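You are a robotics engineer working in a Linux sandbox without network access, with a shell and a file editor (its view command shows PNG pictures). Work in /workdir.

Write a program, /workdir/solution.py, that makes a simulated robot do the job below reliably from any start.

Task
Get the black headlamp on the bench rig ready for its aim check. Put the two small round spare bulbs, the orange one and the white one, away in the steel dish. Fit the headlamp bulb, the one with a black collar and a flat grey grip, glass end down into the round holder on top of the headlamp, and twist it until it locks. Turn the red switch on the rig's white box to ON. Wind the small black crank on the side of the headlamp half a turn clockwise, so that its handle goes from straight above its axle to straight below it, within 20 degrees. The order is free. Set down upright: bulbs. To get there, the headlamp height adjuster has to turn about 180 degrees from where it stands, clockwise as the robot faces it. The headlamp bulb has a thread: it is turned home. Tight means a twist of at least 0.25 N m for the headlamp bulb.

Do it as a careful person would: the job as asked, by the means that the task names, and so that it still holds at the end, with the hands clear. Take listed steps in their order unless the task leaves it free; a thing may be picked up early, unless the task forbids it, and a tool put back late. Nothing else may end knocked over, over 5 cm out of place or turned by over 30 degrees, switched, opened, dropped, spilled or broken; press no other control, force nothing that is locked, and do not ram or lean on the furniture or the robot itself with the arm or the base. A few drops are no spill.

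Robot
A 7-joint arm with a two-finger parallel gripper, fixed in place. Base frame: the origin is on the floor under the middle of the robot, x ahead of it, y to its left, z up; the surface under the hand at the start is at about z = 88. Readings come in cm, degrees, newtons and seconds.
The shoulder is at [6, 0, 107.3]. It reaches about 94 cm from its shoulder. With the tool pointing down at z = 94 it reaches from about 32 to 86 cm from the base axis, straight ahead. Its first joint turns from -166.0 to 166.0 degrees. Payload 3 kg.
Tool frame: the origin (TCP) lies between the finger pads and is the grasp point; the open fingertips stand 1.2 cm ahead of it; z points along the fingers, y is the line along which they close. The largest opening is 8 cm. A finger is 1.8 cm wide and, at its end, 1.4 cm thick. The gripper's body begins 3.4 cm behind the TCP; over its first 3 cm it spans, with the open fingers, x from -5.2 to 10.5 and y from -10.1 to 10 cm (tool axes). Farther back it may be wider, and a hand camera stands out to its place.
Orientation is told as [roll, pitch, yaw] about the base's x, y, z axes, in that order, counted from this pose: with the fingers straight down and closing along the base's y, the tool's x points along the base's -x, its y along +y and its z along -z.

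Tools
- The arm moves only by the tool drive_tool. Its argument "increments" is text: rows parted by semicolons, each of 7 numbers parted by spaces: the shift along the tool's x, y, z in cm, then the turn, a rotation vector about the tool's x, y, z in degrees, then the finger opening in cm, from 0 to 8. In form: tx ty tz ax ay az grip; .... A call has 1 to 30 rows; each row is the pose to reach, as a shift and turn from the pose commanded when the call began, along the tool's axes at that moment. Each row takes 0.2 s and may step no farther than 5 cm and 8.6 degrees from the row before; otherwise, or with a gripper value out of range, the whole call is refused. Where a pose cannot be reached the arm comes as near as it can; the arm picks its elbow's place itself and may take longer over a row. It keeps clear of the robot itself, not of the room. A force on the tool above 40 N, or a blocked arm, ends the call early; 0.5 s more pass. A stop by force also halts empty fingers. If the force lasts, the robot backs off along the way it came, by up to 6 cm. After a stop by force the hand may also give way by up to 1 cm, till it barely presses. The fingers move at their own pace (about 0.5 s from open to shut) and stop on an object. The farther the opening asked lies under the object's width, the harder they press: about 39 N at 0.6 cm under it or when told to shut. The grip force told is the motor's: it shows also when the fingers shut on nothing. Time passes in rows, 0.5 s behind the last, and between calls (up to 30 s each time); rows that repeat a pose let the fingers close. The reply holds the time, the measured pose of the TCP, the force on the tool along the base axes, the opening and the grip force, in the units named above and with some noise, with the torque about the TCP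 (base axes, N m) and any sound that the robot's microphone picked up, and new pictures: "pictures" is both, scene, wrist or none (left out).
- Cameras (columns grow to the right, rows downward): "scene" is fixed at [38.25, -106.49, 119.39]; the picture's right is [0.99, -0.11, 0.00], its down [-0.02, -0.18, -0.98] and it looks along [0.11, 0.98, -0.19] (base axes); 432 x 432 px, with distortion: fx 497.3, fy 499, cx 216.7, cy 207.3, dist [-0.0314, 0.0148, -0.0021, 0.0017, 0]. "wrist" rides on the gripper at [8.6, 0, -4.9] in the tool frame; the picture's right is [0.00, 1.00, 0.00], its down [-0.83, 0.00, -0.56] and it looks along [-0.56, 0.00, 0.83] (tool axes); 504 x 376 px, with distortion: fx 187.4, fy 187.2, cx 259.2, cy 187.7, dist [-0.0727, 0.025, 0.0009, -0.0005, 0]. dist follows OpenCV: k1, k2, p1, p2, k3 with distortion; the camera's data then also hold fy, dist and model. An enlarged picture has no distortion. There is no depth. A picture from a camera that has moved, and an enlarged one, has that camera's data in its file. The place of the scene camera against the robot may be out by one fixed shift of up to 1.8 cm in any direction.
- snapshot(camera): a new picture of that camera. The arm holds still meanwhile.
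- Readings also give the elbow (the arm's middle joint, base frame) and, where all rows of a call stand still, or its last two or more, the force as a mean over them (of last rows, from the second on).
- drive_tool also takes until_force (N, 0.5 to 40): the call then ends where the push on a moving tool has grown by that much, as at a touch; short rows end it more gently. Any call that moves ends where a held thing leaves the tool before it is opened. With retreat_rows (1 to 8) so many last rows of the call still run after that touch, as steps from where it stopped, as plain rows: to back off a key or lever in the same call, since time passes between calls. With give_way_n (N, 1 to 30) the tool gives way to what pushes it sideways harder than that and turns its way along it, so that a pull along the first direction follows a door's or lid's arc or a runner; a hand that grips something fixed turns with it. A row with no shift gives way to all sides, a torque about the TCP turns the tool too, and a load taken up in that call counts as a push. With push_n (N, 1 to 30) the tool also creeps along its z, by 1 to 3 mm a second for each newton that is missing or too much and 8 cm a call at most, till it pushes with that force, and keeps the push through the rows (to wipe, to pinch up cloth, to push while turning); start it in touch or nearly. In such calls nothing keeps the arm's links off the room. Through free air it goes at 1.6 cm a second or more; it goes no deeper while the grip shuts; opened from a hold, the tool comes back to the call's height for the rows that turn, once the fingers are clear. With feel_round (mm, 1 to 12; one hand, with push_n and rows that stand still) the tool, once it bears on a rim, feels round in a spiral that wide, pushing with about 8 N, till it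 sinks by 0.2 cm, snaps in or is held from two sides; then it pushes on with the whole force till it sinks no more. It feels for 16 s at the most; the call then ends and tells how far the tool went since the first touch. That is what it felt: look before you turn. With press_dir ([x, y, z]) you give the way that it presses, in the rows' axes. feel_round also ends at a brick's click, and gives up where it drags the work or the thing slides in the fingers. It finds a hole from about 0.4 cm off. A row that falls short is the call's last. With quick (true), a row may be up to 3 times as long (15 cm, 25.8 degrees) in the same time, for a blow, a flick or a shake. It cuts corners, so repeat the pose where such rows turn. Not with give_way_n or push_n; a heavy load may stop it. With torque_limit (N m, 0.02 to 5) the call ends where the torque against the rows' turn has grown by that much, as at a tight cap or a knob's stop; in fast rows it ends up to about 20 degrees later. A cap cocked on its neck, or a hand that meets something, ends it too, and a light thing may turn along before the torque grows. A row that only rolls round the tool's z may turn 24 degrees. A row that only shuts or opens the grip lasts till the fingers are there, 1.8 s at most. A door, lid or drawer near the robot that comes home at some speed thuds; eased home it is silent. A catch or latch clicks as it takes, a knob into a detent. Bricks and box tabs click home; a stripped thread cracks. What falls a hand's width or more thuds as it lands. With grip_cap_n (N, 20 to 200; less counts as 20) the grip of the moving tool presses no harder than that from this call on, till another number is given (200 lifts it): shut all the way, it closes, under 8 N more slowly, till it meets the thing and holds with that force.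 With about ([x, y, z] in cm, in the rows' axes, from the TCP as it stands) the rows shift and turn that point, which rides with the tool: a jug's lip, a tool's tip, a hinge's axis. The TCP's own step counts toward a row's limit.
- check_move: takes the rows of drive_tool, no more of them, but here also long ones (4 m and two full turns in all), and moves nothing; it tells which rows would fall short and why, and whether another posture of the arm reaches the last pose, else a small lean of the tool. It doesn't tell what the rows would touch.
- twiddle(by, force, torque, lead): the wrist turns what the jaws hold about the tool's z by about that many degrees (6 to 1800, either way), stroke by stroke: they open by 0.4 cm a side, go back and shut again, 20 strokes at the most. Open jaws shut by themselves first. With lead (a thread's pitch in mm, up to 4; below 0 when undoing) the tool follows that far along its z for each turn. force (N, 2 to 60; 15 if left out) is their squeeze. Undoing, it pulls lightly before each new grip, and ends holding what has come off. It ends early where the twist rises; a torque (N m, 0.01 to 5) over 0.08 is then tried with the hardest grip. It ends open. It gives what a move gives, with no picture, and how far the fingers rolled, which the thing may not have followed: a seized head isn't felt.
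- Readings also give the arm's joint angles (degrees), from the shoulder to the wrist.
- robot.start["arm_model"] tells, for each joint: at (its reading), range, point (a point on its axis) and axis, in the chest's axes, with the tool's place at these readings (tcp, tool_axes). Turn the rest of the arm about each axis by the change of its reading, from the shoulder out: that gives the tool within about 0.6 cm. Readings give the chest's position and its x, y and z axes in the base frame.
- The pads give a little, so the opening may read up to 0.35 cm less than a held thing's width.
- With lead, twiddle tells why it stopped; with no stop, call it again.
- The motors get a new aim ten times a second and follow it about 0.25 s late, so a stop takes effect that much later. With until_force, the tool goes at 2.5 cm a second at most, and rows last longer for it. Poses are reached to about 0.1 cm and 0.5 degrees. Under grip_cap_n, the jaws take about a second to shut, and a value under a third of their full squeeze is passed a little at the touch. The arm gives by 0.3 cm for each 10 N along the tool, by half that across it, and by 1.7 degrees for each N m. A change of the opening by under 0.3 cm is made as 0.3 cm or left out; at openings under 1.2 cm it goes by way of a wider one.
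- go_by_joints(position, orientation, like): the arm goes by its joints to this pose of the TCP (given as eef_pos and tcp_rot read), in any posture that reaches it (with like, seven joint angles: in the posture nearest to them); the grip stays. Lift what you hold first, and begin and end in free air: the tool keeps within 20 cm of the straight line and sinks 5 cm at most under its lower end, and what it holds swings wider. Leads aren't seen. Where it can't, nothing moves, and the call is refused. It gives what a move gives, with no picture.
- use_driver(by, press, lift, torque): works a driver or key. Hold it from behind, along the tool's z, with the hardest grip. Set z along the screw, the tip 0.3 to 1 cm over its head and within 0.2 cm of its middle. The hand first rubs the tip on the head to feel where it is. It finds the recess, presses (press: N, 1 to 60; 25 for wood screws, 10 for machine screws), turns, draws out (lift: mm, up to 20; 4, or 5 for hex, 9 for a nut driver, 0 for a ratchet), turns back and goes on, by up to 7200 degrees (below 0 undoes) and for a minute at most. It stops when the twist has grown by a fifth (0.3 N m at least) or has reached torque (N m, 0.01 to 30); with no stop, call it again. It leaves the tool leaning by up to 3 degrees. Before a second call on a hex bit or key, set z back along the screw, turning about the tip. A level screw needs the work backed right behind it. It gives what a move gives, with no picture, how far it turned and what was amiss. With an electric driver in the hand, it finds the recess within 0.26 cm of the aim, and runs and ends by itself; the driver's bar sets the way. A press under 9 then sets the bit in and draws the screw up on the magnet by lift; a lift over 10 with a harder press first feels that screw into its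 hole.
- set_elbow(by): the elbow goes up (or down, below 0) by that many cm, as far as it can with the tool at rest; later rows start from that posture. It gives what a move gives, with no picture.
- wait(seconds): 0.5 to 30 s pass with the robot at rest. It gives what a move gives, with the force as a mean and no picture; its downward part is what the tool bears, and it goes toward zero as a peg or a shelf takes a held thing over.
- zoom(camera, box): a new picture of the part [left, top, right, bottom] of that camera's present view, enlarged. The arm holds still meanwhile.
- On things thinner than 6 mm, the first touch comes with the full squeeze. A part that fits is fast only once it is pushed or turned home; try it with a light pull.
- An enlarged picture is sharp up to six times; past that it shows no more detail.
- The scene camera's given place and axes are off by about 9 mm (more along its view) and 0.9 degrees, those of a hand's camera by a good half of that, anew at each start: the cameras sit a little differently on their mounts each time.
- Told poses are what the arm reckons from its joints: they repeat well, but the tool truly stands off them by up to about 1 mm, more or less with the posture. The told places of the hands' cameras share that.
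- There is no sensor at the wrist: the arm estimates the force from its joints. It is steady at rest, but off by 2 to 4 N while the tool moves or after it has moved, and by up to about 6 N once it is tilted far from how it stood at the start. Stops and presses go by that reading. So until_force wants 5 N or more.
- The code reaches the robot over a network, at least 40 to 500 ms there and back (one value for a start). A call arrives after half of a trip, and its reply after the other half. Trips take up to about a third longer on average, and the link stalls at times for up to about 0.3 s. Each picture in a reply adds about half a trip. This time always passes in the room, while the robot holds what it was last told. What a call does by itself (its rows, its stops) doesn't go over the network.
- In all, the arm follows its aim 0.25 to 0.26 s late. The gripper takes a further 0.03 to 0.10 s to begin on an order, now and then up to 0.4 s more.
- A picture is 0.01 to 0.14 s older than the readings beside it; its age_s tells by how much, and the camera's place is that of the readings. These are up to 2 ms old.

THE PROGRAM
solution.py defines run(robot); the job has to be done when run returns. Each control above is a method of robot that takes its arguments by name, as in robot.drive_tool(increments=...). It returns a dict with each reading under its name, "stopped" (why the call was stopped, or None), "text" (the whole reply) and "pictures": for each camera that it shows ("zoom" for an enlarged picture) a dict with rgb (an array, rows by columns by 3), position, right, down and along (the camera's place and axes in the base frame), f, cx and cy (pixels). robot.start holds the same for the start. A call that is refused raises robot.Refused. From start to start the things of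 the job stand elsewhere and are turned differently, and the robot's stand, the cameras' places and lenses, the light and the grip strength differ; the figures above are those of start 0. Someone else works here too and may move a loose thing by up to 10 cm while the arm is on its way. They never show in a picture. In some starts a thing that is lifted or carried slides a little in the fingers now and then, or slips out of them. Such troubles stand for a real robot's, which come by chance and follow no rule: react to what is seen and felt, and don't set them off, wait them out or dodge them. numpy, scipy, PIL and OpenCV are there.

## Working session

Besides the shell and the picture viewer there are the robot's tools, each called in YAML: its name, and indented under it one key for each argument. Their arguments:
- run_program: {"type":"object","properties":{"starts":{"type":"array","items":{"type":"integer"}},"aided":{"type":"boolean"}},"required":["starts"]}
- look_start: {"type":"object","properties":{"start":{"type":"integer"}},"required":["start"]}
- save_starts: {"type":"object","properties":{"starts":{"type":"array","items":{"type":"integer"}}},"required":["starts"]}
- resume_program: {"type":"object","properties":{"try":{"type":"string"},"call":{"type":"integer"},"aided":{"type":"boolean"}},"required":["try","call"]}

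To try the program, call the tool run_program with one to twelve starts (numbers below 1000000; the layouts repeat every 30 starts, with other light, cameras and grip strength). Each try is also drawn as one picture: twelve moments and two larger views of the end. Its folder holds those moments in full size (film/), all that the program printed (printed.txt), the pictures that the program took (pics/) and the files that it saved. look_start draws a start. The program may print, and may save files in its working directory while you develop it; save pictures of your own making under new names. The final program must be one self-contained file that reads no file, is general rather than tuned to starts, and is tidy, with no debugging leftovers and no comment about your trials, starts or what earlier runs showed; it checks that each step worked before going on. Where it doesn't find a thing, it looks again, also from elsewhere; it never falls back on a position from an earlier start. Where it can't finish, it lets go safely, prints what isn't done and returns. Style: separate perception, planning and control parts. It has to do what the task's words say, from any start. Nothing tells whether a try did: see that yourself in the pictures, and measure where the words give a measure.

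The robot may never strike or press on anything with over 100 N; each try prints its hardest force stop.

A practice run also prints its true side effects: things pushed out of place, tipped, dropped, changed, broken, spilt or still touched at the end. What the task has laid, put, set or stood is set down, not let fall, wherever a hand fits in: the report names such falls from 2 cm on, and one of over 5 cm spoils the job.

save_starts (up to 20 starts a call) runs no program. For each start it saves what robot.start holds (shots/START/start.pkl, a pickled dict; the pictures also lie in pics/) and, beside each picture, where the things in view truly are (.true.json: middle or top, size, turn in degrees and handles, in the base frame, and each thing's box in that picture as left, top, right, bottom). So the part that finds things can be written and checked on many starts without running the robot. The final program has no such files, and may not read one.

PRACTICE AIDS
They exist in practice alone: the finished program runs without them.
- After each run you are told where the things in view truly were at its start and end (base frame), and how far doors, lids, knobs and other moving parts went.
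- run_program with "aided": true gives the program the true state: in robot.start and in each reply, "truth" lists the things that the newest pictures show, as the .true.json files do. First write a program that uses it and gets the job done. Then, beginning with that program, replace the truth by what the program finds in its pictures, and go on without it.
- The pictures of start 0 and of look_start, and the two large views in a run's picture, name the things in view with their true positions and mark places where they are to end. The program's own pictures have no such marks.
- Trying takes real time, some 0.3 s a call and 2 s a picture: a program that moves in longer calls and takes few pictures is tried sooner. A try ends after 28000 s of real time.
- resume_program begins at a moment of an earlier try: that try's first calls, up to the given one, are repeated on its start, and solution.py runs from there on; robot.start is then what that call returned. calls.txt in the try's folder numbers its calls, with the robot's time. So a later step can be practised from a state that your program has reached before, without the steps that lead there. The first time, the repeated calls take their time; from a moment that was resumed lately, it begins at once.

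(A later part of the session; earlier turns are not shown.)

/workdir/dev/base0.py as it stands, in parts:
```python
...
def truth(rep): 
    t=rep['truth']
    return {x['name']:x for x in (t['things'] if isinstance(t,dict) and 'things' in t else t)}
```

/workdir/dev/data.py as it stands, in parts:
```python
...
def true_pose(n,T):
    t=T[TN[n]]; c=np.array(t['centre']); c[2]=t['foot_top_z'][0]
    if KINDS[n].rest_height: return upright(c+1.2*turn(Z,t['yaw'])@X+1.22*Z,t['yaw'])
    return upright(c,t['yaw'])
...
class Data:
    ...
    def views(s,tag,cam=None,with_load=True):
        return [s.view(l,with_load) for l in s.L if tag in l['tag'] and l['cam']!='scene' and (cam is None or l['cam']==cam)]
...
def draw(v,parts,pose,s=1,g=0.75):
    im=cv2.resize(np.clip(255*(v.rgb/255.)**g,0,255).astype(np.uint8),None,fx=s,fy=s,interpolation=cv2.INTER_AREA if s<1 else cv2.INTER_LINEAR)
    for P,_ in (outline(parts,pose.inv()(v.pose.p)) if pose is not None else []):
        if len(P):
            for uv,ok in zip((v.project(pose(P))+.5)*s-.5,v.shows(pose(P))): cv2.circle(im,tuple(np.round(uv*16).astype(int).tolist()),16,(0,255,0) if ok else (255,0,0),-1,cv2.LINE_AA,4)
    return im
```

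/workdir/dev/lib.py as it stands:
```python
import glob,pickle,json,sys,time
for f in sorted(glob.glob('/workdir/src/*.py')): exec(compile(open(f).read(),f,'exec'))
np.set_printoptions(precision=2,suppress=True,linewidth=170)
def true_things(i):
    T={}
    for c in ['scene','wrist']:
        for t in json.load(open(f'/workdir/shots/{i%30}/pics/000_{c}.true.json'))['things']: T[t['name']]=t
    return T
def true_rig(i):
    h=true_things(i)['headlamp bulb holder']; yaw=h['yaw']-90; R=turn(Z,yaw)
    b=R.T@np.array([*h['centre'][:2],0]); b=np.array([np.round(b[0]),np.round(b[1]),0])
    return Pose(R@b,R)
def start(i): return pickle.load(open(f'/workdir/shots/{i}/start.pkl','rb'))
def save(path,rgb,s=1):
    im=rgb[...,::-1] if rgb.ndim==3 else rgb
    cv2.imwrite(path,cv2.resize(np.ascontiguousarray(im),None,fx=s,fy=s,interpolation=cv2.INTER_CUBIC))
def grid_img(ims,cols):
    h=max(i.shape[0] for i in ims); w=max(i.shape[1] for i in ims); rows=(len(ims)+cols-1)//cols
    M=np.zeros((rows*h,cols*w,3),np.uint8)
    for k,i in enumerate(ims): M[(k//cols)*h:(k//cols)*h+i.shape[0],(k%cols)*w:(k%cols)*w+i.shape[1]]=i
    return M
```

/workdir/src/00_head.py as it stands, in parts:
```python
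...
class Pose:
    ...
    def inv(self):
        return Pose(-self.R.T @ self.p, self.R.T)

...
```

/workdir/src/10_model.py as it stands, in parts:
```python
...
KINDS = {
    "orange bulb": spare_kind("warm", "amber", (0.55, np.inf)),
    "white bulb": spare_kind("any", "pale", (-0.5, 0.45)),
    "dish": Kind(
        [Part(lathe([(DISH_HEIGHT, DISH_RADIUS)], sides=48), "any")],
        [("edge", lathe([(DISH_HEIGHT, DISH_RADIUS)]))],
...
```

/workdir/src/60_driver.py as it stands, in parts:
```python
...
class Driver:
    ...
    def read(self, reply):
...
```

```bash
cd /workdir; cat > dev/o.sh <<'E'
#!/bin/bash
# usage: o.sh run from_n to_n
awk -v a=${2:-0} -v b=${3:-9999} '/^[0-9]+ /{n=$1} n>=a && n<=b' /workdir/runs/$1/out.txt | grep -v '/go/begin' | grep -v '_costs' | cut -c1-230 | sed 's/  */ /g; s/close_in\/begin\///'
E
chmod +x dev/o.sh; dev/o.sh 010_start0 29 | head -30; dev/o.sh 010_start11 30
```

```text
29 63s fit_bulb/travel dr [-32.01 -5.11 100.42] az90 l20 F [1. 2. 1.] T [-0.38 -0.02 -0.33] g 7.99 0.0
 recognise headlamp bulb [0.61] 
 NOTE headlamp bulb [-31.98 -5.15 88. ] 91 err [0.06 0.04 0. ] 1 tilt 0
31 65s fit_bulb/take/reach/set_fingers dr [-32.01 -5.2 100.42] az90 l20 F [1. 1. 1.] T [-0.31 -0.02 -0.35] g 4.0 0.1
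32 68s fit_bulb/take/reach dr [-32.01 -5.24 93.45] az91 l20 F [0. 1. 2.] T [-0.15 -0.08 -0.06] g 4.0 0.2
33 70s fit_bulb/take/set_fingers dr [-32.01 -5.24 93.46] az91 l20 F [0. 1. 2.] T [-0.16 -0.07 -0.06] g 1.19 39.5
34 71s fit_bulb/take/back_out dr [-32.03 -5.2 98.43] az91 l20 F [-0. 2. -0.] T [-0.27 -0.07 -0.19] g 1.19 39.2
 plan ['fit_bulb', 'begin'] c0.0 cl1.6
35 77s fit_bulb/begin/travel dr [ -0.08 -0.08 115.23] az50 l20 F [2. 2. 0.] T [-0.4 0.07 -0.38] g 1.19 38.8
 held_bulb [0.36] 
 HELD [-0.31 -0.07 -0.47] [-0. 9.7 -0. ] true foot-believed [ 0.11 0.09 -0.17] 0
38 79s fit_bulb/seat/seat_bulb/settle dr [ -0.06 -0.09 113.6 ] az50 l20 F [0. 2. 1.] T [-0.29 -0.03 -0.24] g 1.19 38.6
39 80s fit_bulb/seat/seat_bulb/settle dr [ -0.05 -0.1 113.65] az50 l20 F [ 1. 2. -0.] T [-0.31 0.03 -0.2 ] g 1.19 38.8
40 81s fit_bulb/seat/seat_bulb/settle dr [ -0.05 0.01 113.6 ] az50 l20 F [ 1. 1. -0.] T [-0.16 0.05 -0.08] g 1.19 38.9
41 84s fit_bulb/seat/seat_bulb dr [ -0.04 -0.05 110.75] az50 l21 F [1. 1. 2.] T [-0.16 -0.02 -0.1 ] g 1.19 39.1 stopped in row 12: the force on the tool changed by as much as was asked; the commanded pose now lies on the row's li
 held_bulb [0.29] 
 HELD None None true foot-believed [ 0.24 0.25 -0.09] 1
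44 89s fit_bulb/twist_bulb dr [ -0.01 0.1 110.76] az-30 l20 F [ 1. 2. -0.] T [-0.38 0.13 -0.18] g 1.19 38.9
45 90s fit_bulb/twist_bulb dr [ 0.01 0.1 110.73] az-34 l20 F [ 0. 2. -0.] T [-0.32 -0.03 -0.18] g 1.19 39.0
46 91s fit_bulb/twist_bulb dr [ -0. 0.07 110.75] az-36 l20 F [ 1. 2. -0.] T [-0.3 0.08 -0.23] g 1.19 38.8
47 92s fit_bulb/twist_bulb dr [ 0.01 0.07 110.76] az-38 l20 F [1. 2. 1.] T [-0.22 0.11 -0.25] g 1.19 38.3
48 93s fit_bulb/twist_bulb dr [ -0.08 0.07 110.76] az-40 l20 F [ 1. 2. -1.] T [-0.18 0.1 -0.08] g 1.19 39.0
49 94s fit_bulb/twist_bulb dr [ -0.23 0.11 110.67] az-42 l20 F [-5. 3. -2.] T [-0.13 0.22 -0.16] g 1.19 38.7
50 95s fit_bulb/twist_bulb dr [ -0.22 0.11 110.67] az-44 l20 F [-13. 5. -1.] T [-0.28 -0.32 -0.1 ] g 1.19 39.1
51 96s fit_bulb/twist_bulb dr [ -0.22 0.12 110.66] az-46 l20 F [-8. 3. -2.] T [-0.25 0.04 0. ] g 1.19 39.1
52 97s fit_bulb/twist_bulb dr [ -0.21 0.12 110.66] az-48 l20 F [-6. 3. -1.] T [-0. 0.06 -0.07] g 1.19 38.8
FAILED the headlamp bulb did not lock
Traceback (most recent call last):
 File "solution.py", line 1608, in run
 try: (globals().get('go_') or _run)(robot)
33 68s fit_bulb/travel dr [-31.98 -5.2 100.46] az89 l20 F [ 0. -3. -1.] T [ 0.26 -0.15 0.1 ] g 7.99 0.0
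 recognise headlamp bulb [0.56] 
 NOTE headlamp bulb [-32.02 -5.29 88. ] 90 err [0.15 0.02 0. ] -1 tilt 0
35 70s fit_bulb/take/reach/set_fingers dr [-31.98 -5.2 100.45] az89 l20 F [ 0. -3. -1.] T [ 0.25 -0.12 0.1 ] g 4.0 0.2
36 74s fit_bulb/take/reach dr [-32.03 -5.33 93.48] az89 l20 F [ 3. -1. 2.] T [0.22 0.31 0.25] g 4.0 0.1
37 75s fit_bulb/take/set_fingers dr [-32.03 -5.33 93.47] az89 l20 F [ 3. -1. 2.] T [0.23 0.28 0.23] g 1.21 41.5
38 77s fit_bulb/take/back_out dr [-32.05 -5.31 98.48] az89 l20 F [ 2. -0. -3.] T [ 0.21 0.34 -0.08] g 1.21 41.9
 plan ['fit_bulb', 'begin'] c0.0 cl1.6
39 83s fit_bulb/begin/travel dr [ -0.02 -0.06 115.19] az50 l20 F [ 2. -1. -2.] T [0.14 0.2 0.19] g 1.21 42.0
 held_bulb [0.38] 
 HELD [-0.16 -0. -0.32] [-0. 7.26 -0. ] true foot-believed [ 0.03 0.11 -0.02] 0
42 85s fit_bulb/seat/seat_bulb/settle dr [ 0.03 -0.04 113.67] az50 l20 F [ 1. -2. -1.] T [ 0.21 -0.05 0.33] g 1.21 42.0
43 88s fit_bulb/seat/seat_bulb dr [ -0.09 -0.06 110.91] az50 l20 F [ 2. -1. 1.] T [0.26 0.38 0. ] g 1.21 41.9 stopped in row 11: the force on the tool changed by as much as was asked; the commanded pose now lies on the row's li
 held_bulb [0.36] 
 HELD [-1.11 -0.01 -0.51] [-0. 11.38 -0. ] true foot-believed [-0.01 0.08 -0.14] 0
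46 92s fit_bulb/twist_bulb dr [ -0.11 0.04 110.83] az-30 l20 F [-6. -2. 0.] T [ 0.03 -0.04 0.48] g 1.21 42.3
47 93s fit_bulb/twist_bulb dr [ -0.1 0.04 110.83] az-34 l20 F [-4. -1. 0.] T [-0.04 0.07 0.42] g 1.21 42.5
48 94s fit_bulb/twist_bulb dr [ -0.11 0.05 110.83] az-36 l20 F [-5. -1. 0.] T [ 0.08 -0.09 0.36] g 1.21 42.2
49 95s fit_bulb/twist_bulb dr [ -0.1 0.06 110.82] az-38 l20 F [-6. -1. 0.] T [ 0.02 -0.21 0.57] g 1.21 41.9
50 96s fit_bulb/twist_bulb dr [ -0.1 0.06 110.82] az-39 l20 F [-6. -2. 0.] T [ 0.02 -0.12 0.75] g 1.21 41.5
51 98s fit_bulb/twist_bulb dr [ -0.09 0.04 110.82] az-41 l20 F [-6. -3. -0.] T [-0.02 -0.12 0.91] g 1.22 42.2
52 99s fit_bulb/twist_bulb dr [ -0.09 0.03 110.82] az-43 l20 F [-5. -2. -0.] T [ 0.04 -0.25 0.97] g 1.26 41.8
53 100s fit_bulb/twist_bulb dr [ -0.07 0.02 110.82] az-45 l20 F [-1. -3. -0.] T [ 0.14 -0.07 1.07] g 1.31 42.0
54 102s fit_bulb/release/set_fingers dr [ -0.08 0.04 110.82] az-44 l20 F [ 1. -1. 0.] T [0.06 0.13 0.17] g 3.58 0.1
55 103s fit_bulb dr [ -0.01 0.11 114.96] az-46 l20 F [ 1. 1. -1.] T [-0.07 0.07 -0.04] g 3.58 0.1
DONE None 0.0 -0.0
 plan ['close_in', 'begin'] c1.1 cl2.4
56 110s put_away/travel dr [-32.63 -10.13 102.07] az101 l6 F [0. 0. 1.] T [0.12 0.26 0.16] g 3.58 0.0
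57 113s put_away/travel dr [-32.94 -13.91 97.45] az154 l0 F [ 4. 1. -1.] T [-0.07 0.7 0.13] g 3.58 0.1
 recognise orange bulb [0.57] 
 NOTE orange bulb [-33.09 -13.95 89.22] 155 err [0.13 0.09 0. ] 1 tilt 0
59 114s put_away/take/reach/set_fingers dr [-32.93 -13.89 97.44] az154 l0 F [ 4. 1. -1.] T [-0.07 0.7 0.13] g 3.98 0.0
60 118s put_away/take/reach dr [-33.01 -13.9 89.47] az155 l0 F [ 3. -1. 0.] T [0.13 0.33 0.28] g 3.98 0.0
61 120s put_away/take/set_fingers dr [-33.01 -13.91 89.48] az155 l0 F [ 3. -1. 0.] T [0.14 0.31 0.28] g 2.36 20.2
62 122s put_away/take/back_out dr [-33.07 -13.88 94.47] az155 l0 F [ 0. -0. -1.] T [0.18 0.09 0.07] g 2.36 21.0
 plan ['close_in', 'begin'] c2.2 cl1.0
63 129s put_away/travel dr [-27.44 -34.37 95.8 ] az-14 l0 F [ 0. 0. -1.] T [0.01 0.11 0.06] g 2.36 19.9
64 130s put_away/travel dr [-26.05 -34.31 94.39] az-15 l0 F [-0. -0. -1.] T [0.03 0.01 0.08] g 2.36 20.2
 recognise dish [0.53] 
 NOTE dish [-24.5 -34.79 88. ] -45 err [-0.06 0.05 0. ] 6 tilt 0
66 134s put_away/set_down dr [-26.12 -34.34 90.87] az-15 l0 F [1. 1. 2.] T [-0.08 0.19 0.07] g 2.36 20.4 stopped in row 12: the force on the tool changed by as much as was asked; the commanded pose now lies on the row's line, a
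67 135s put_away/set_down/release/set_fingers dr [-26.12 -34.34 90.86] az-15 l0 F [1. 1. 1.] T [-0.06 0.16 0.06] g 3.46 0.1
68 136s put_away/set_down dr [-26.34 -34.41 94.62] az-15 l0 F [1. 0. 0.] T [ 0.04 0.08 -0.03] g 3.46 0.0
 recognise orange bulb [0.52] 
 NOTE orange bulb [-25.94 -34.39 90.6 ] -16 err [ 0.23 0.03 -0.02] 0 tilt 0
DONE None 0.0 -0.0
 plan ['close_in', 'begin'] c11.9 cl1.2
70 143s put_away/travel dr [-22.36 13.57 98.05] az100 l13 F [ 0. -1. -0.] T [0.08 0.16 0.09] g 3.46 0.1
71 144s put_away/swivel/set_posture go [-22.2 13.52 98.01] az99 l13 F [ 1. -0. 1.] T [0.07 0.11 0.01] g 3.46 0.1
72 146s put_away/swivel/set_posture go [-22.22 13.54 97.97] az100 l13 F [2. 1. 1.] T [-0.11 0.1 0.31] g 3.46 0.0
73 148s put_away/swivel/set_posture go [-22.19 13.52 98.05] az100 l13 F [ 1. 1. -1.] T [-0.01 0.1 0.21] g 3.46 0.0
74 149s put_away/swivel/set_posture go [-22.19 13.51 98.04] az100 l13 F [ 2. 1. -0.] T [-0.04 0.17 0.24] g 3.46 0.0
 recognise white bulb [0.55] 
 NOTE white bulb [-21.38 15.28 89.22] -90 err [-0. -0.04 0. ] 1 tilt 0
76 151s put_away/take/reach/set_fingers dr [-22.19 13.51 98.05] az100 l13 F [ 1. 1. -1.] T [-0.04 0.15 0.24] g 3.94 0.0
77 155s put_away/take/reach dr [-21.49 15.13 90.02] az99 l13 F [ 2. -1. 0.] T [0.06 0.1 0.2 ] g 3.94 0.1
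78 157s put_away/take/set_fingers dr [-21.49 15.12 90.01] az99 l13 F [ 2. -1. 0.] T [0.08 0.11 0.19] g 2.39 20.2
79 158s put_away/take/back_out dr [-22.03 14.17 94.82] az99 l13 F [ 2. -0. -1.] T [0.03 0.23 0.1 ] g 2.39 20.2
 plan ['close_in', 'begin'] c5.2 cl0.7
80 166s put_away/travel dr [-24.43 -35.93 112.02] az70 l13 F [ 2. -0. -1.] T [-0.01 0.25 0.09] g 2.39 20.4
81 168s put_away/travel dr [-24.64 -38.23 95.2 ] az69 l13 F [ 1. -1. 0.] T [0.16 0.09 0.05] g 2.39 20.4
 recognise dish [0.54] 
 NOTE dish [-24.5 -34.93 88. ] -45 err [ 0.04 -0.04 0. ] 6 tilt 0
83 171s put_away/set_down dr [-24.6 -38.28 91.44] az69 l13 F [-0. -0. 1.] T [-0.09 0.23 0.16] g 2.39 20.4 stopped in row 12: the force on the tool changed by as much as was asked; the commanded pose now lies on the row's line
84 172s put_away/set_down/release/set_fingers dr [-24.59 -38.27 91.44] az69 l13 F [-0. -0. 0.] T [-0.07 0.23 0.16] g 3.38 0.0
85 174s put_away/set_down dr [-24.59 -38.21 95.09] az69 l13 F [ 2. -1. -1.] T [0.11 0.24 0.22] g 3.38 0.0
 recognise white bulb [0.52] 
 NOTE white bulb [-24.5 -38.17 90.65] -121 err [ 0.06 -0.07 0.03] 1 tilt 0
DONE None 0.0 -0.0
 axle_angle [0.76, 0.76, 0.76, 0.1] -34.84150324240185
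 plan ['turn_switch', 'begin'] c3.6 cl0.6
89 181s turn_switch/begin/travel dr [-19.42 -31.41 100.51] az0 l45 F [ 1. -0. 1.] T [0.03 0.06 0.23] g 3.38 0.1
90 182s turn_switch/work/reach/set_fingers dr [-19.42 -31.42 100.5 ] az0 l45 F [ 2. -0. 1.] T [0.02 0.06 0.23] g 4.0 0.0
91 185s turn_switch/work/reach dr [-16.54 -33.38 96.89] az0 l45 F [-2. 0. 1.] T [-0.05 -0.19 0.25] g 4.0 0.0
92 186s turn_switch/work/set_fingers dr [-16.43 -33.46 97.03] az0 l45 F [-1. -1. 2.] T [-0.06 -0.25 0.05] g 1.01 41.8
93 190s turn_switch/work dr [-16.46 -34.98 96.82] az0 l56 F [ 1. -2. 3.] T [-0.3 0.04 -0.18] g 1.01 42.0 heard: click
94 192s turn_switch/work/set_fingers dr [-16.46 -34.98 96.82] az0 l56 F [-2. 1. 1.] T [ 0.01 -0.02 -0.05] g 4.01 0.0
95 194s turn_switch/work dr [-19.68 -38.17 99.76] az-0 l57 F [ 2. 3. -2.] T [ 0.09 -0.13 -0.15] g 4.01 0.1
 axle_angle [0.37, 0.76, 0.76, 0.76] 40.16369351278378
DONE 40.16369351278378 90.0 -0.0
 axle_angle [0.52] 0.7716914325861686
 plan ['wind_crank', 'begin'] c0.3 cl1.4
100 204s wind_crank/begin/travel dr [-23.22 1.27 106.76] az0 l45 F [1. 0. 0.] T [ 0.11 -0.13 0.12] g 4.01 0.0
101 205s wind_crank/work/reach/set_fingers dr [-23.21 1.27 106.76] az0 l45 F [ 1. 0. -0.] T [ 0.1 -0.14 0.11] g 4.52 0.0
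102 208s wind_crank/work/reach dr [-20.03 -1.01 102.83] az0 l45 F [ 0. -1. 2.] T [-0.12 0.06 0.14] g 4.52 0.1
103 209s wind_crank/work/set_fingers dr [-20.04 -1.04 102.85] az0 l45 F [ 1. -2. 3.] T [-0.27 -0.21 0.06] g 2.12 41.8
104 214s wind_crank/work dr [-20.04 -4.41 100.96] az0 l45 F [ 2. -2. 2.] T [-0.25 -0.09 0.23] g 2.12 42.2
105 215s wind_crank/work/set_fingers dr [-20.02 -4.31 100.96] az0 l45 F [1. 0. 1.] T [-0.16 0.04 0.15] g 4.52 0.0
106 217s wind_crank/work dr [-23.25 -6.54 104.81] az0 l45 F [ 0. -1. -0.] T [ 0.13 -0.16 0.06] g 4.52 0.0
 plan ['wind_crank', 'begin'] c0.3 cl1.4
107 220s wind_crank/begin/travel dr [-23.19 -2.03 104.85] az0 l45 F [ 1. -0. 0.] T [-0.01 -0.06 0.12] g 4.52 0.1
108 222s wind_crank/work/reach/set_fingers dr [-23.19 -2.04 104.86] az0 l45 F [ 1. -0. 0.] T [ 0. -0.07 0.12] g 4.52 0.1
109 224s wind_crank/work/reach dr [-20.09 -4.32 100.91] az0 l45 F [-1. -0. -0.] T [-0.13 -0.11 0.2 ] g 4.52 0.0
110 226s wind_crank/work/set_fingers dr [-20.09 -4.37 100.93] az0 l45 F [-1. -1. 0.] T [-0.19 -0.06 0.19] g 2.12 42.2
111 230s wind_crank/work dr [-20.11 -4.37 97.04] az0 l45 F [-1. -4. 3.] T [-0.25 0.53 0.23] g 2.12 41.5
112 232s wind_crank/work/set_fingers dr [-20.1 -4.36 97.04] az0 l45 F [ 2. -1. 3.] T [-0.15 0.19 0.2 ] g 4.52 0.0
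113 234s wind_crank/work dr [-23.24 -6.52 100.97] az0 l45 F [ 0. 1. -1.] T [-0.13 -0.2 -0.06] g 4.52 0.0
 plan ['wind_crank', 'begin'] c0.3 cl1.4
114 238s wind_crank/begin/travel dr [-23.21 -2.04 101.06] az0 l45 F [ 0. -2. 0.] T [ 0.04 -0.09 0.33] g 4.52 0.1
115 239s wind_crank/begin/swivel/set_posture go [-23.14 -2.07 101.02] az0 l45 F [ 0. 2. -0.] T [-0.08 -0.14 0.22] g 4.52 0.1
116 240s wind_crank/begin/swivel/set_posture go [-23.17 -2.08 100.99] az0 l45 F [1. 2. 0.] T [-0.24 -0.14 -0.01] g 4.52 0.2
117 242s wind_crank/begin/swivel/set_posture go [-23.18 -2.03 101.05] az0 l45 F [1. 2. 1.] T [-0.04 -0.06 -0.05] g 4.52 0.0
118 244s wind_crank/begin/swivel/set_posture go [-23.14 -2.06 101.02] az0 l45 F [ 1. 1. -1.] T [-0.13 -0.06 -0.11] g 4.52 0.2
119 245s wind_crank/work/reach/set_fingers dr [-23.14 -2.04 101.03] az0 l45 F [ 1. 1. -1.] T [-0.15 -0.06 -0.12] g 4.52 0.1
120 248s wind_crank/work/reach dr [-19.95 -4.36 97.11] az0 l45 F [ 0. -0. 1.] T [ 0.01 -0.02 0.25] g 4.52 0.0
121 249s wind_crank/work/set_fingers dr [-19.96 -4.36 97.1 ] az0 l45 F [ 0. -1. 1.] T [0.06 0.35 0.21] g 2.12 42.3
122 253s wind_crank/work dr [-19.97 -1. 95.26] az0 l45 F [-1. -2. 2.] T [ 0.07 -0.13 0.43] g 2.12 42.1
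123 255s wind_crank/work/set_fingers dr [-19.99 -1. 95.24] az0 l45 F [-1. -2. 1.] T [ 0.09 -0.22 0.13] g 4.54 0.0
124 256s wind_crank/work dr [-23.2 -3.2 99.04] az0 l45 F [0. 1. 0.] T [-0.04 -0.04 0.08] g 4.54 0.1
 axle_angle [0.56] -179.17885878219082
DONE -179.17885878219082 90.0 181.6
127 263s go/begin/travel dr [-28.05 -34.94 103.94] az0 l0 F [ 2. 1. -1.] T [-0.12 0.39 0.08] g 4.54 0.1
 recognise orange bulb [0.54] 
 NOTE orange bulb [-25.97 -34.34 90.6 ] -15 err [ 0.19 0.07 -0.02] 1 tilt 0
 recognise white bulb [0.52] 
 NOTE white bulb [-24.37 -38.17 90.65] -121 err [-0. 0.05 0.03] 1 tilt 0
```

```bash
cd /workdir; cat > /tmp/t.py <<'E'
exec(open('/workdir/dev/data.py').read())
ims=[]; k=KINDS['headlamp bulb']
for i in [0,11]:
    D=Data('010_start%d'%i); zs=D.views('seat','zoom',False); ws=D.views('seat','wrist',False)
    for z in zs+ws[:1]:
        Q=true_pose('headlamp bulb',z.truth); print(D.rig.inv()(Q.p),z.truth['headlamp bulb'])
        ims.append(draw(z,k.parts,Q,.85,.6))
save('/tmp/a.png',grid_img(ims,3))
E
python3 /tmp/t.py; dev/o.sh 010_start5 28 | grep -v '/set_fingers' | head -50
```

```text
[  0.1   0.1 109.6] {'name': 'headlamp bulb', 'centre': [82.1, -14.9, 112.8], 'size': [3.9, 3.9, 6.3], 'yaw': -130.0, 'tilt': 0, 'foot_top_z': [109.6, 115.9]}
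[  0.3   0.3 105.2] {'name': 'headlamp bulb', 'centre': [82.3, -14.7, 108.4], 'size': [3.9, 3.9, 6.3], 'yaw': -130.0, 'tilt': 1, 'foot_top_z': [105.2, 111.6]}
[  0.1   0.1 109.6] {'name': 'headlamp bulb', 'centre': [82.1, -14.9, 112.8], 'size': [3.9, 3.9, 6.3], 'yaw': -130.0, 'tilt': 0, 'foot_top_z': [109.6, 115.9]}
[  0.15   0.03 109.7 ] {'name': 'headlamp bulb', 'centre': [61.6, 47.5, 112.9], 'size': [3.9, 3.9, 6.3], 'yaw': -85.0, 'tilt': 0, 'foot_top_z': [109.7, 116.0]}
[  0.     0.03 105.3 ] {'name': 'headlamp bulb', 'centre': [61.5, 47.4, 108.5], 'size': [3.9, 3.9, 6.3], 'yaw': -86.0, 'tilt': 0, 'foot_top_z': [105.3, 111.7]}
[  0.07   0.1  109.7 ] {'name': 'headlamp bulb', 'centre': [61.5, 47.5, 112.9], 'size': [3.9, 3.9, 6.3], 'yaw': -85.0, 'tilt': 0, 'foot_top_z': [109.7, 116.0]}
28 77s fit_bulb/swivel/set_posture go [-31.96 -5.19 100.49] az91 l48 F [-2. 2. -2.] T [-0.19 -0.33 -0.03] g 8.0 0.0
29 78s fit_bulb/swivel/set_posture go [-31.93 -5.2 100.53] az91 l48 F [-0. 0. -1.] T [-0.18 -0.15 0.11] g 8.0 0.1
30 81s fit_bulb/swivel/set_posture go [-31.98 -5.2 100.46] az91 l48 F [-1. -1. 0.] T [-0.1 -0.25 0.06] g 8.0 0.1
31 84s fit_bulb/swivel/set_posture go [-31.98 -5.23 100.49] az91 l48 F [-2. 0. -1.] T [-0.13 -0.27 -0.09] g 8.0 0.1
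32 86s fit_bulb/swivel/set_posture go [-31.98 -5.24 100.48] az91 l48 F [-2. -0. -1.] T [-0.13 -0.26 -0.08] g 8.0 0.1
 recognise headlamp bulb [0.57] 
 NOTE headlamp bulb [-31.97 -5.27 88. ] 90 err [0.07 0.08 0. ] -0 tilt 0
35 92s fit_bulb/take/reach dr [-31.89 -5.25 93.49] az90 l48 F [-2. 1. 2.] T [-0.47 -0.28 -0.12] g 4.0 0.0
37 96s fit_bulb/take/back_out dr [-31.94 -5.26 98.46] az90 l48 F [-1. 0. -2.] T [-0.19 -0.11 0.13] g 1.2 26.9
 plan ['fit_bulb', 'begin'] c5.9 cl0.4
38 103s fit_bulb/begin/travel dr [ 0.03 0.03 115.19] az71 l48 F [-1. 1. 0.] T [-0.44 -0.19 -0.06] g 1.2 27.5
 held_bulb [0.35] 
 HELD [ 1.7 -0.05 0.05] [-0. -3.62 -0. ] true foot-believed [0.01 0.06 0. ] 0
41 106s fit_bulb/seat/seat_bulb/settle dr [ 0.02 0.01 113.72] az71 l48 F [-0. 0. 1.] T [-0.27 -0.13 0.2 ] g 1.2 27.6
42 109s fit_bulb/seat/seat_bulb dr [ -0.07 0.03 110.85] az71 l48 F [-1. 0. 2.] T [-0.3 -0.15 0.25] g 1.2 27.4 stopped in row 12: the force on the tool changed by as much as was asked; the commanded pose now lies on the row's
 held_bulb [0.33] 
 HELD [ 1.72 -0.03 0.04] [-0. -5.28 -0. ] true foot-believed [-0. -0.04 -0.06] 0
45 115s fit_bulb/twist_bulb dr [ -0.03 -0.04 110.77] az-9 l48 F [-6. -3. -3.] T [-0.42 -0.08 0.17] g 1.2 27.4
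46 116s fit_bulb/twist_bulb dr [ -0.03 -0.04 110.77] az-13 l48 F [-9. -7. -4.] T [-0.25 -0.24 0.22] g 1.2 26.7
47 117s fit_bulb/twist_bulb dr [ -0.03 -0.05 110.77] az-15 l48 F [-5. -3. -2.] T [-0.35 -0.21 0.18] g 1.2 27.1
48 119s fit_bulb/twist_bulb dr [ -0.03 -0.05 110.76] az-17 l48 F [-5. -4. -2.] T [-0.34 -0.14 0.21] g 1.2 26.8
49 120s fit_bulb/twist_bulb dr [ -0.03 -0.05 110.76] az-19 l48 F [-5. -4. -2.] T [-0.46 0.07 0.2 ] g 1.2 27.3
50 122s fit_bulb/twist_bulb dr [ -0.02 -0.06 110.76] az-20 l48 F [-6. -5. -2.] T [-0.44 0.06 0.41] g 1.22 26.8
51 123s fit_bulb/twist_bulb dr [ -0.01 -0.07 110.77] az-22 l48 F [-7. -5. -2.] T [-0.41 0.04 0.56] g 1.26 26.8
52 124s fit_bulb/twist_bulb dr [ 0.01 -0.07 110.77] az-24 l48 F [-8. -8. -3.] T [-0.37 -0.15 0.72] g 1.33 27.1
54 128s fit_bulb dr [ 0.05 0.07 114.87] az-25 l48 F [-2. 2. -1.] T [-0.34 -0.31 -0.02] g 3.57 0.0
DONE None 0.0 -0.0
 plan ['close_in', 'begin'] c1.9 cl2.4
55 137s put_away/travel dr [-40.04 18.46 112.06] az-173 l1 F [ 1. -0. 0.] T [-0.14 0.05 -0.03] g 3.57 0.1
56 139s put_away/travel dr [-41.35 19. 97.5 ] az-166 l0 F [-1. -0. -1.] T [-0.07 -0.25 -0.04] g 3.57 0.0
 recognise orange bulb [0.54] 
 NOTE orange bulb [-41.67 18.71 89.22] -166 err [0.12 0.05 0. ] 2 tilt 0
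59 146s put_away/take/reach dr [-41.45 18.95 89.48] az-166 l0 F [ 1. -0. 1.] T [-0.13 -0.05 0.09] g 3.98 0.0
61 150s put_away/take/back_out dr [-41.47 18.87 94.49] az-166 l0 F [-1. -0. -2.] T [-0.05 -0.23 -0.09] g 2.35 15.9
 plan ['close_in', 'begin'] c3.6 cl1.0
62 158s put_away/travel dr [-37.31 -31.18 94.7 ] az-151 l0 F [-0. 1. 2.] T [-0.3 0.01 0.11] g 2.35 15.9
 recognise dish [0.53] 
 NOTE dish [-39.05 -32.49 88. ] 0 err [ 0.06 -0.14 0. ] -88 tilt 0
64 162s put_away/set_down dr [-37.41 -31.11 90.9 ] az-151 l0 F [-1. -0. 2.] T [-0.2 -0.08 0.08] g 2.35 15.7 stopped in row 12: the force on the tool changed by as much as was asked; the commanded pose now lies on the row's lin
66 165s put_away/set_down dr [-37.39 -31.33 94.65] az-150 l0 F [-0. 1. -1.] T [-0.27 -0.16 -0.03] g 3.46 0.1
 recognise orange bulb [0.33] 
 recognise orange bulb [0.3, 0.33, 0.14, 0.38, 0.14, 0.19] 
 NOTE orange bulb None None 
DONE None 0.0 -0.0
 plan ['close_in', 'begin'] c10.3 cl0.8
69 174s put_away/travel dr [-19.12 16.98 98.31] az93 l34 F [-7. -3. 2.] T [-0.05 -0.69 0.04] g 3.46 0.0
 recognise white bulb [0.61] 
 NOTE white bulb [-18.76 17.61 89.22] 102 err [ 0.05 -0.06 0. ] 1 tilt 0
72 178s put_away/take/reach dr [-19.05 16.89 98.02] az93 l34 F [-4. 0. 1.] T [-0.35 -0.57 -0.04] g 3.96 0.0 stopped in row 3: the force on the tool changed by as much as was asked; the commanded pose now lies on the row's line
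73 181s put_away/take/reach/back_out dr [-19.06 16.91 98.1 ] az94 l33 F [-5. -0. -6.] T [-0.12 -0.43 0.12] g 3.96 0.1
```

View /tmp/a.png

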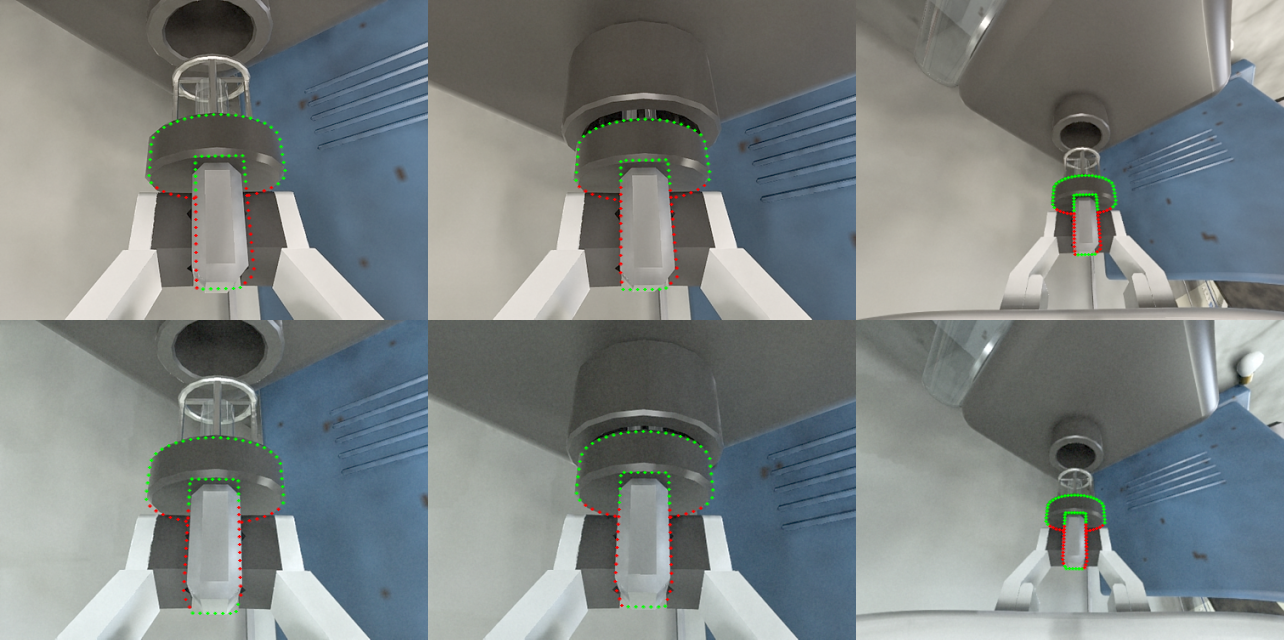

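```bash
cd /workdir && wc -l src/*.py dev/*.py && cat src/00_head.py src/10_model.py
```

```text
   114 src/00_head.py
   126 src/10_model.py
   114 src/20_view.py
    59 src/22_calib.py
    71 src/23_fit.py
    74 src/24_rig.py
    64 src/26_loose.py
   241 src/40_arm.py
   135 src/42_plan.py
   152 src/44_moves.py
    88 src/60_driver.py
    49 src/62_pilot.py
   102 src/64_scout.py
   149 src/70_job.py
    44 dev/base0.py
    11 dev/c1.py
    17 dev/c2.py
    32 dev/c3.py
    12 dev/c4.py
    17 dev/c5.py
    26 dev/c6.py
    27 dev/data.py
    26 dev/e1.py
    24 dev/e2.py
    14 dev/e3.py
    22 dev/e4.py
    27 dev/e5.py
    27 dev/e6.py
    15 dev/e7.py
    15 dev/h1.py
    26 dev/k1.py
    30 dev/k2.py
    36 dev/k3.py
     9 dev/k4.py
    19 dev/l1.py
    13 dev/l2.py
    13 dev/l3.py
    21 dev/lib.py
     8 dev/m1.py
    17 dev/mont.py
    31 dev/p1.py
    14 dev/r0.py
     7 dev/r1.py
    11 dev/r2.py
    21 dev/r3.py
    23 dev/sim.py
    19 dev/tab.py
    15 dev/tab2.py
    72 dev/tools.py
     9 dev/v1.py
     5 dev/v2.py
     9 dev/v3.py
     6 dev/v4.py
     2 dev/v5.py
  2330 total
"""Gets the headlamp on the bench rig ready for its aim check.

Lengths are in cm, angles in degrees and forces in N. The rig frame has its origin on the
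floor under the bulb holder, x into the bench, y to the left and z up.
"""
import contextlib
import functools
import itertools
from dataclasses import dataclass, field, replace

import cv2
import numpy as np
from scipy import ndimage
from scipy.optimize import least_squares
from scipy.spatial.transform import Rotation

X, Y, Z = np.eye(3)


class Failed(Exception):
    """A step did not work."""


class Cramped(Failed):
    """The hand has no room for a step."""


# ======================================================================================
# Geometry
# ======================================================================================

def unit(v):
    v = np.asarray(v, float)
    return v / np.linalg.norm(v, axis=-1, keepdims=True)


def turn(axis, degrees):
    """Rotation matrix about an axis."""
    return Rotation.from_rotvec(np.radians(degrees) * unit(axis)).as_matrix()


def rotvec(matrix):
    """Rotation vector of a rotation matrix, in degrees."""
    return np.degrees(Rotation.from_matrix(matrix).as_rotvec())


def from_rotvec(degrees):
    return Rotation.from_rotvec(np.radians(degrees)).as_matrix()


def wrap(degrees, period=360.0):
    return (degrees + period / 2) % period - period / 2


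def heading(v):
    return np.degrees(np.arctan2(v[1], v[0]))


class Pose:
    """A rigid transform: place p and axes R."""

    def __init__(self, p=(0, 0, 0), R=np.eye(3)):
        self.p, self.R = np.array(p, float), np.array(R, float)

    def __call__(self, points):
        return np.asarray(points, float) @ self.R.T + self.p

    def __matmul__(self, other):
        return Pose(self(other.p), self.R @ other.R)

    def inv(self):
        return Pose(-self.R.T @ self.p, self.R.T)

    def shifted(self, by):
        return Pose(self.p + by, self.R)

    def turned(self, axis, degrees, about=None):
        about = self.p if about is None else np.asarray(about, float)
        R = turn(axis, degrees)
        return Pose(about + R @ (self.p - about), R @ self.R)

    def nudged(self, six):
        """Shifted and turned by a small amount along and about its own axes."""
        return self @ Pose(six[:3], from_rotvec(six[3:6]))

    def toward(self, other, share):
        return Pose(self.p + share * (other.p - self.p),
                    self.R @ from_rotvec(share * rotvec(self.R.T @ other.R)))

    def gap_to(self, other):
        return np.linalg.norm(other.p - self.p), np.linalg.norm(rotvec(self.R.T @ other.R))


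def upright(p, yaw=0.0):
    return Pose(p, turn(Z, yaw))


FINGERS_DOWN = np.diag([-1.0, 1.0, -1.0])


def tool_pose(p, azimuth, lean=0.0, roll=0.0):
    """Fingers down, then leant forward to the azimuth; at roll 0 the camera trails."""
    return Pose(p, turn(Z, azimuth) @ turn(Y, -lean) @ FINGERS_DOWN @ turn(Z, roll))


def subdivide(poses, step, swing):
    """The poses after the first on the straight ways between the given ones."""
    rows = []
    for a, b in zip(poses, poses[1:]):
        distance, angle = a.gap_to(b)
        count = int(np.ceil(max(distance / step, angle / swing, 1)))
        rows += [a.toward(b, (k + 1) / count) for k in range(count)]
    return rows



# ======================================================================================
# What the things look like (rig frame)
# ======================================================================================

BENCH_Z = 88.0
BENCH_X = (-48.0, -17.0)
BENCH_Y = (-48.0, 48.0)

LABEL_X, LABEL_Y, LABEL_Z = -14.1, (-37.88, -30.12), (93.05, 99.95)
SWITCH_AXLE = np.array([-14.1, -34.0, 96.0])
SWITCH_OFF, SWITCH_ON = -45.0, 45.0
SWITCH_FRONT_X, SWITCH_THICKNESS = -16.9, 1.06

CRANK_AXLE = np.array([-12.1, -1.0, 99.0])
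CRANK_RADIUS, HANDLE_RADIUS, HANDLE_X = 3.8, 1.06, (-22.1, -14.3)

HOLDER_TOP, HOLDER_BORE, HOLDER_RADIUS = 107.7, 1.7, 2.4
SEAT_Z, MOST_TWIST = 105.3, 98.0

# The headlamp bulb's frame: origin at its foot, z up to the grip, y across the flat grip.
CAGE_RADIUS, COLLAR_RADIUS, COLLAR_Z = 1.3, 1.95, (2.7, 3.7)
TAB_HALF_WIDTH, TAB_THICKNESS, TAB_TOP = 1.6, 1.2, 6.3

GLOBE_RADIUS, SPARE_DROOP = 1.22, 8.0
DISH_RADIUS, DISH_BORE, DISH_HEIGHT, DISH_FLOOR = 7.4, 6.35, 4.2, 0.5


@dataclass
class Part:
    """A convex piece of a thing, and the tone in which it stands out from its ground."""
    corners: np.ndarray
    tone: str
    weight: float = 1.0
    solid: bool = True


def lathe(profile, frame=Pose(), sides=24):
    """The corners of a body of revolution about z; the profile holds (z, radius) pairs."""
    angles = np.linspace(0, 2 * np.pi, sides, endpoint=False)
    return frame([(r * np.cos(a), r * np.sin(a), z) for z, r in profile for a in angles])


def block(*spans):
    return np.array(list(itertools.product(*spans)), float)


LABEL = Part(block([0], np.subtract(LABEL_Y, SWITCH_AXLE[1]), np.subtract(LABEL_Z, SWITCH_AXLE[2])), "warm")
POINTER = Part(lathe([(LABEL_X - SWITCH_FRONT_X, 0.22)], Pose(1.45 * Z, turn(Y, -90))), "cool")
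HOLDER = [Part(lathe([(0, HOLDER_BORE)]), "dark"), Part(lathe([(0, HOLDER_RADIUS)]), "any", 0.5, False)]
HANDLE = Part(lathe([(CRANK_AXLE[0] - x, HANDLE_RADIUS) for x in (HANDLE_X[0], -15.5)],
                    Pose(CRANK_RADIUS * Z, turn(Y, -90))), "any")


@dataclass
class Tube:
    """A cylinder that stands on the origin of a frame; its bore, if any, widens by `flare`."""
    frame: Pose
    radius: float
    length: float
    bore: float = 0.0
    flare: float = 0.0


@dataclass
class Kind:
    """A loose thing.

    It is spotted by its marks, (tone, points), at any of the yaws, and measured by the outline
    of its parts. The hull stands for it on the bench, and the spheres do so in the hand.
    """
    parts: list
    marks: list
    yaws: range
    hull: Tube
    spheres: np.ndarray = None
    rest_height: float = 0.0
    warmth: tuple = (-0.5, 0.5)


def spare_kind(tone, globe_mark, warmth):
    """A lying spare bulb: origin in the middle of its globe, x from its base to the globe."""
    axis = Pose(R=turn(Y, 90 - SPARE_DROOP))
    pear = lathe(((1.2, 0.3), (0.85, 0.9), (0.3, 1.2), (-0.3, 1.2), (-1.85, 0.72)), axis)
    base = lathe(((-1.85, 0.73), (-3.55, 0.73)), axis)
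    return Kind(
        [Part(pear, tone), Part(base, "warm")],
        [(globe_mark, block((-0.5, 0.5), (-0.5, 0.5), [0])), ("warm", axis(block([0], [0], (-2.4, -3.1))))],
        range(0, 360, 20), Tube(axis @ Pose(-3.55 * Z), GLOBE_RADIUS, 4.75),
        np.array([(*axis(z * Z), radius) for z, radius in ((0, GLOBE_RADIUS), (-1.5, 0.9), (-3.0, 0.8))]),
        GLOBE_RADIUS, warmth)


KINDS = {
    "orange bulb": spare_kind("warm", "amber", (0.55, np.inf)),
    "white bulb": spare_kind("any", "pale", (-0.5, 0.45)),
    "dish": Kind(
        [Part(lathe([(DISH_HEIGHT, DISH_RADIUS)], sides=48), "any")],
        [("edge", lathe([(DISH_HEIGHT, DISH_RADIUS)]))],
        range(1), Tube(Pose(), DISH_RADIUS, DISH_HEIGHT, DISH_BORE, 0.6), warmth=(-np.inf, np.inf)),
    "headlamp bulb": Kind(
        [Part(lathe([(z, COLLAR_RADIUS) for z in COLLAR_Z]), "dark"),
         Part(block((-TAB_HALF_WIDTH, TAB_HALF_WIDTH), (-TAB_THICKNESS / 2, TAB_THICKNESS / 2),
                    (COLLAR_Z[1], TAB_TOP)), "any", 0.5)],
        [("dark", lathe([(3.3, 1.6)], sides=10)), ("light", block((-1, 0, 1), [0], (5.0, 5.8)))],
        range(0, 180, 30), Tube(Pose(), COLLAR_RADIUS, TAB_TOP),
        np.array([(0, 0, 1.3, CAGE_RADIUS), (0, 0, 3.2, COLLAR_RADIUS)])),
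}
SPARES = ("orange bulb", "white bulb")

# Opposite corners of the boxes that stand fast.
FIXTURES = {
    "bench": ((-48.5, -200, 0), (10, 200, BENCH_Z)),
    "wall": ((9, -200, 0), (40, 200, 300)),
    "rig plate": ((-16.1, -41.5, 80), (10, 11.1, 89.9)),
    "white box": ((-14.2, -41, 90), (4, -27, 108.5)),
    "headlamp": ((-12, -11, 92.3), (6, 7, 105)),
    "headlamp stand": ((-8, -6, 80), (3, 4.5, 93)),
    "blue plate": ((-20, 19.3, 80), (10, 100, 90.4)),
    "blue box": ((-19, 19.7, 90), (6, 50, 118)),
    "blue controls": ((-22.3, 21, 93.5), (-18, 50, 110.5)),
    "belt drive": ((-27, 42, 88), (10, 100, 114)),
    "load tester": ((-16, -200, 80), (10, -56.5, 112)),
    "cables": ((-42, -200, 80), (-12, -50.5, 90)),
}
```

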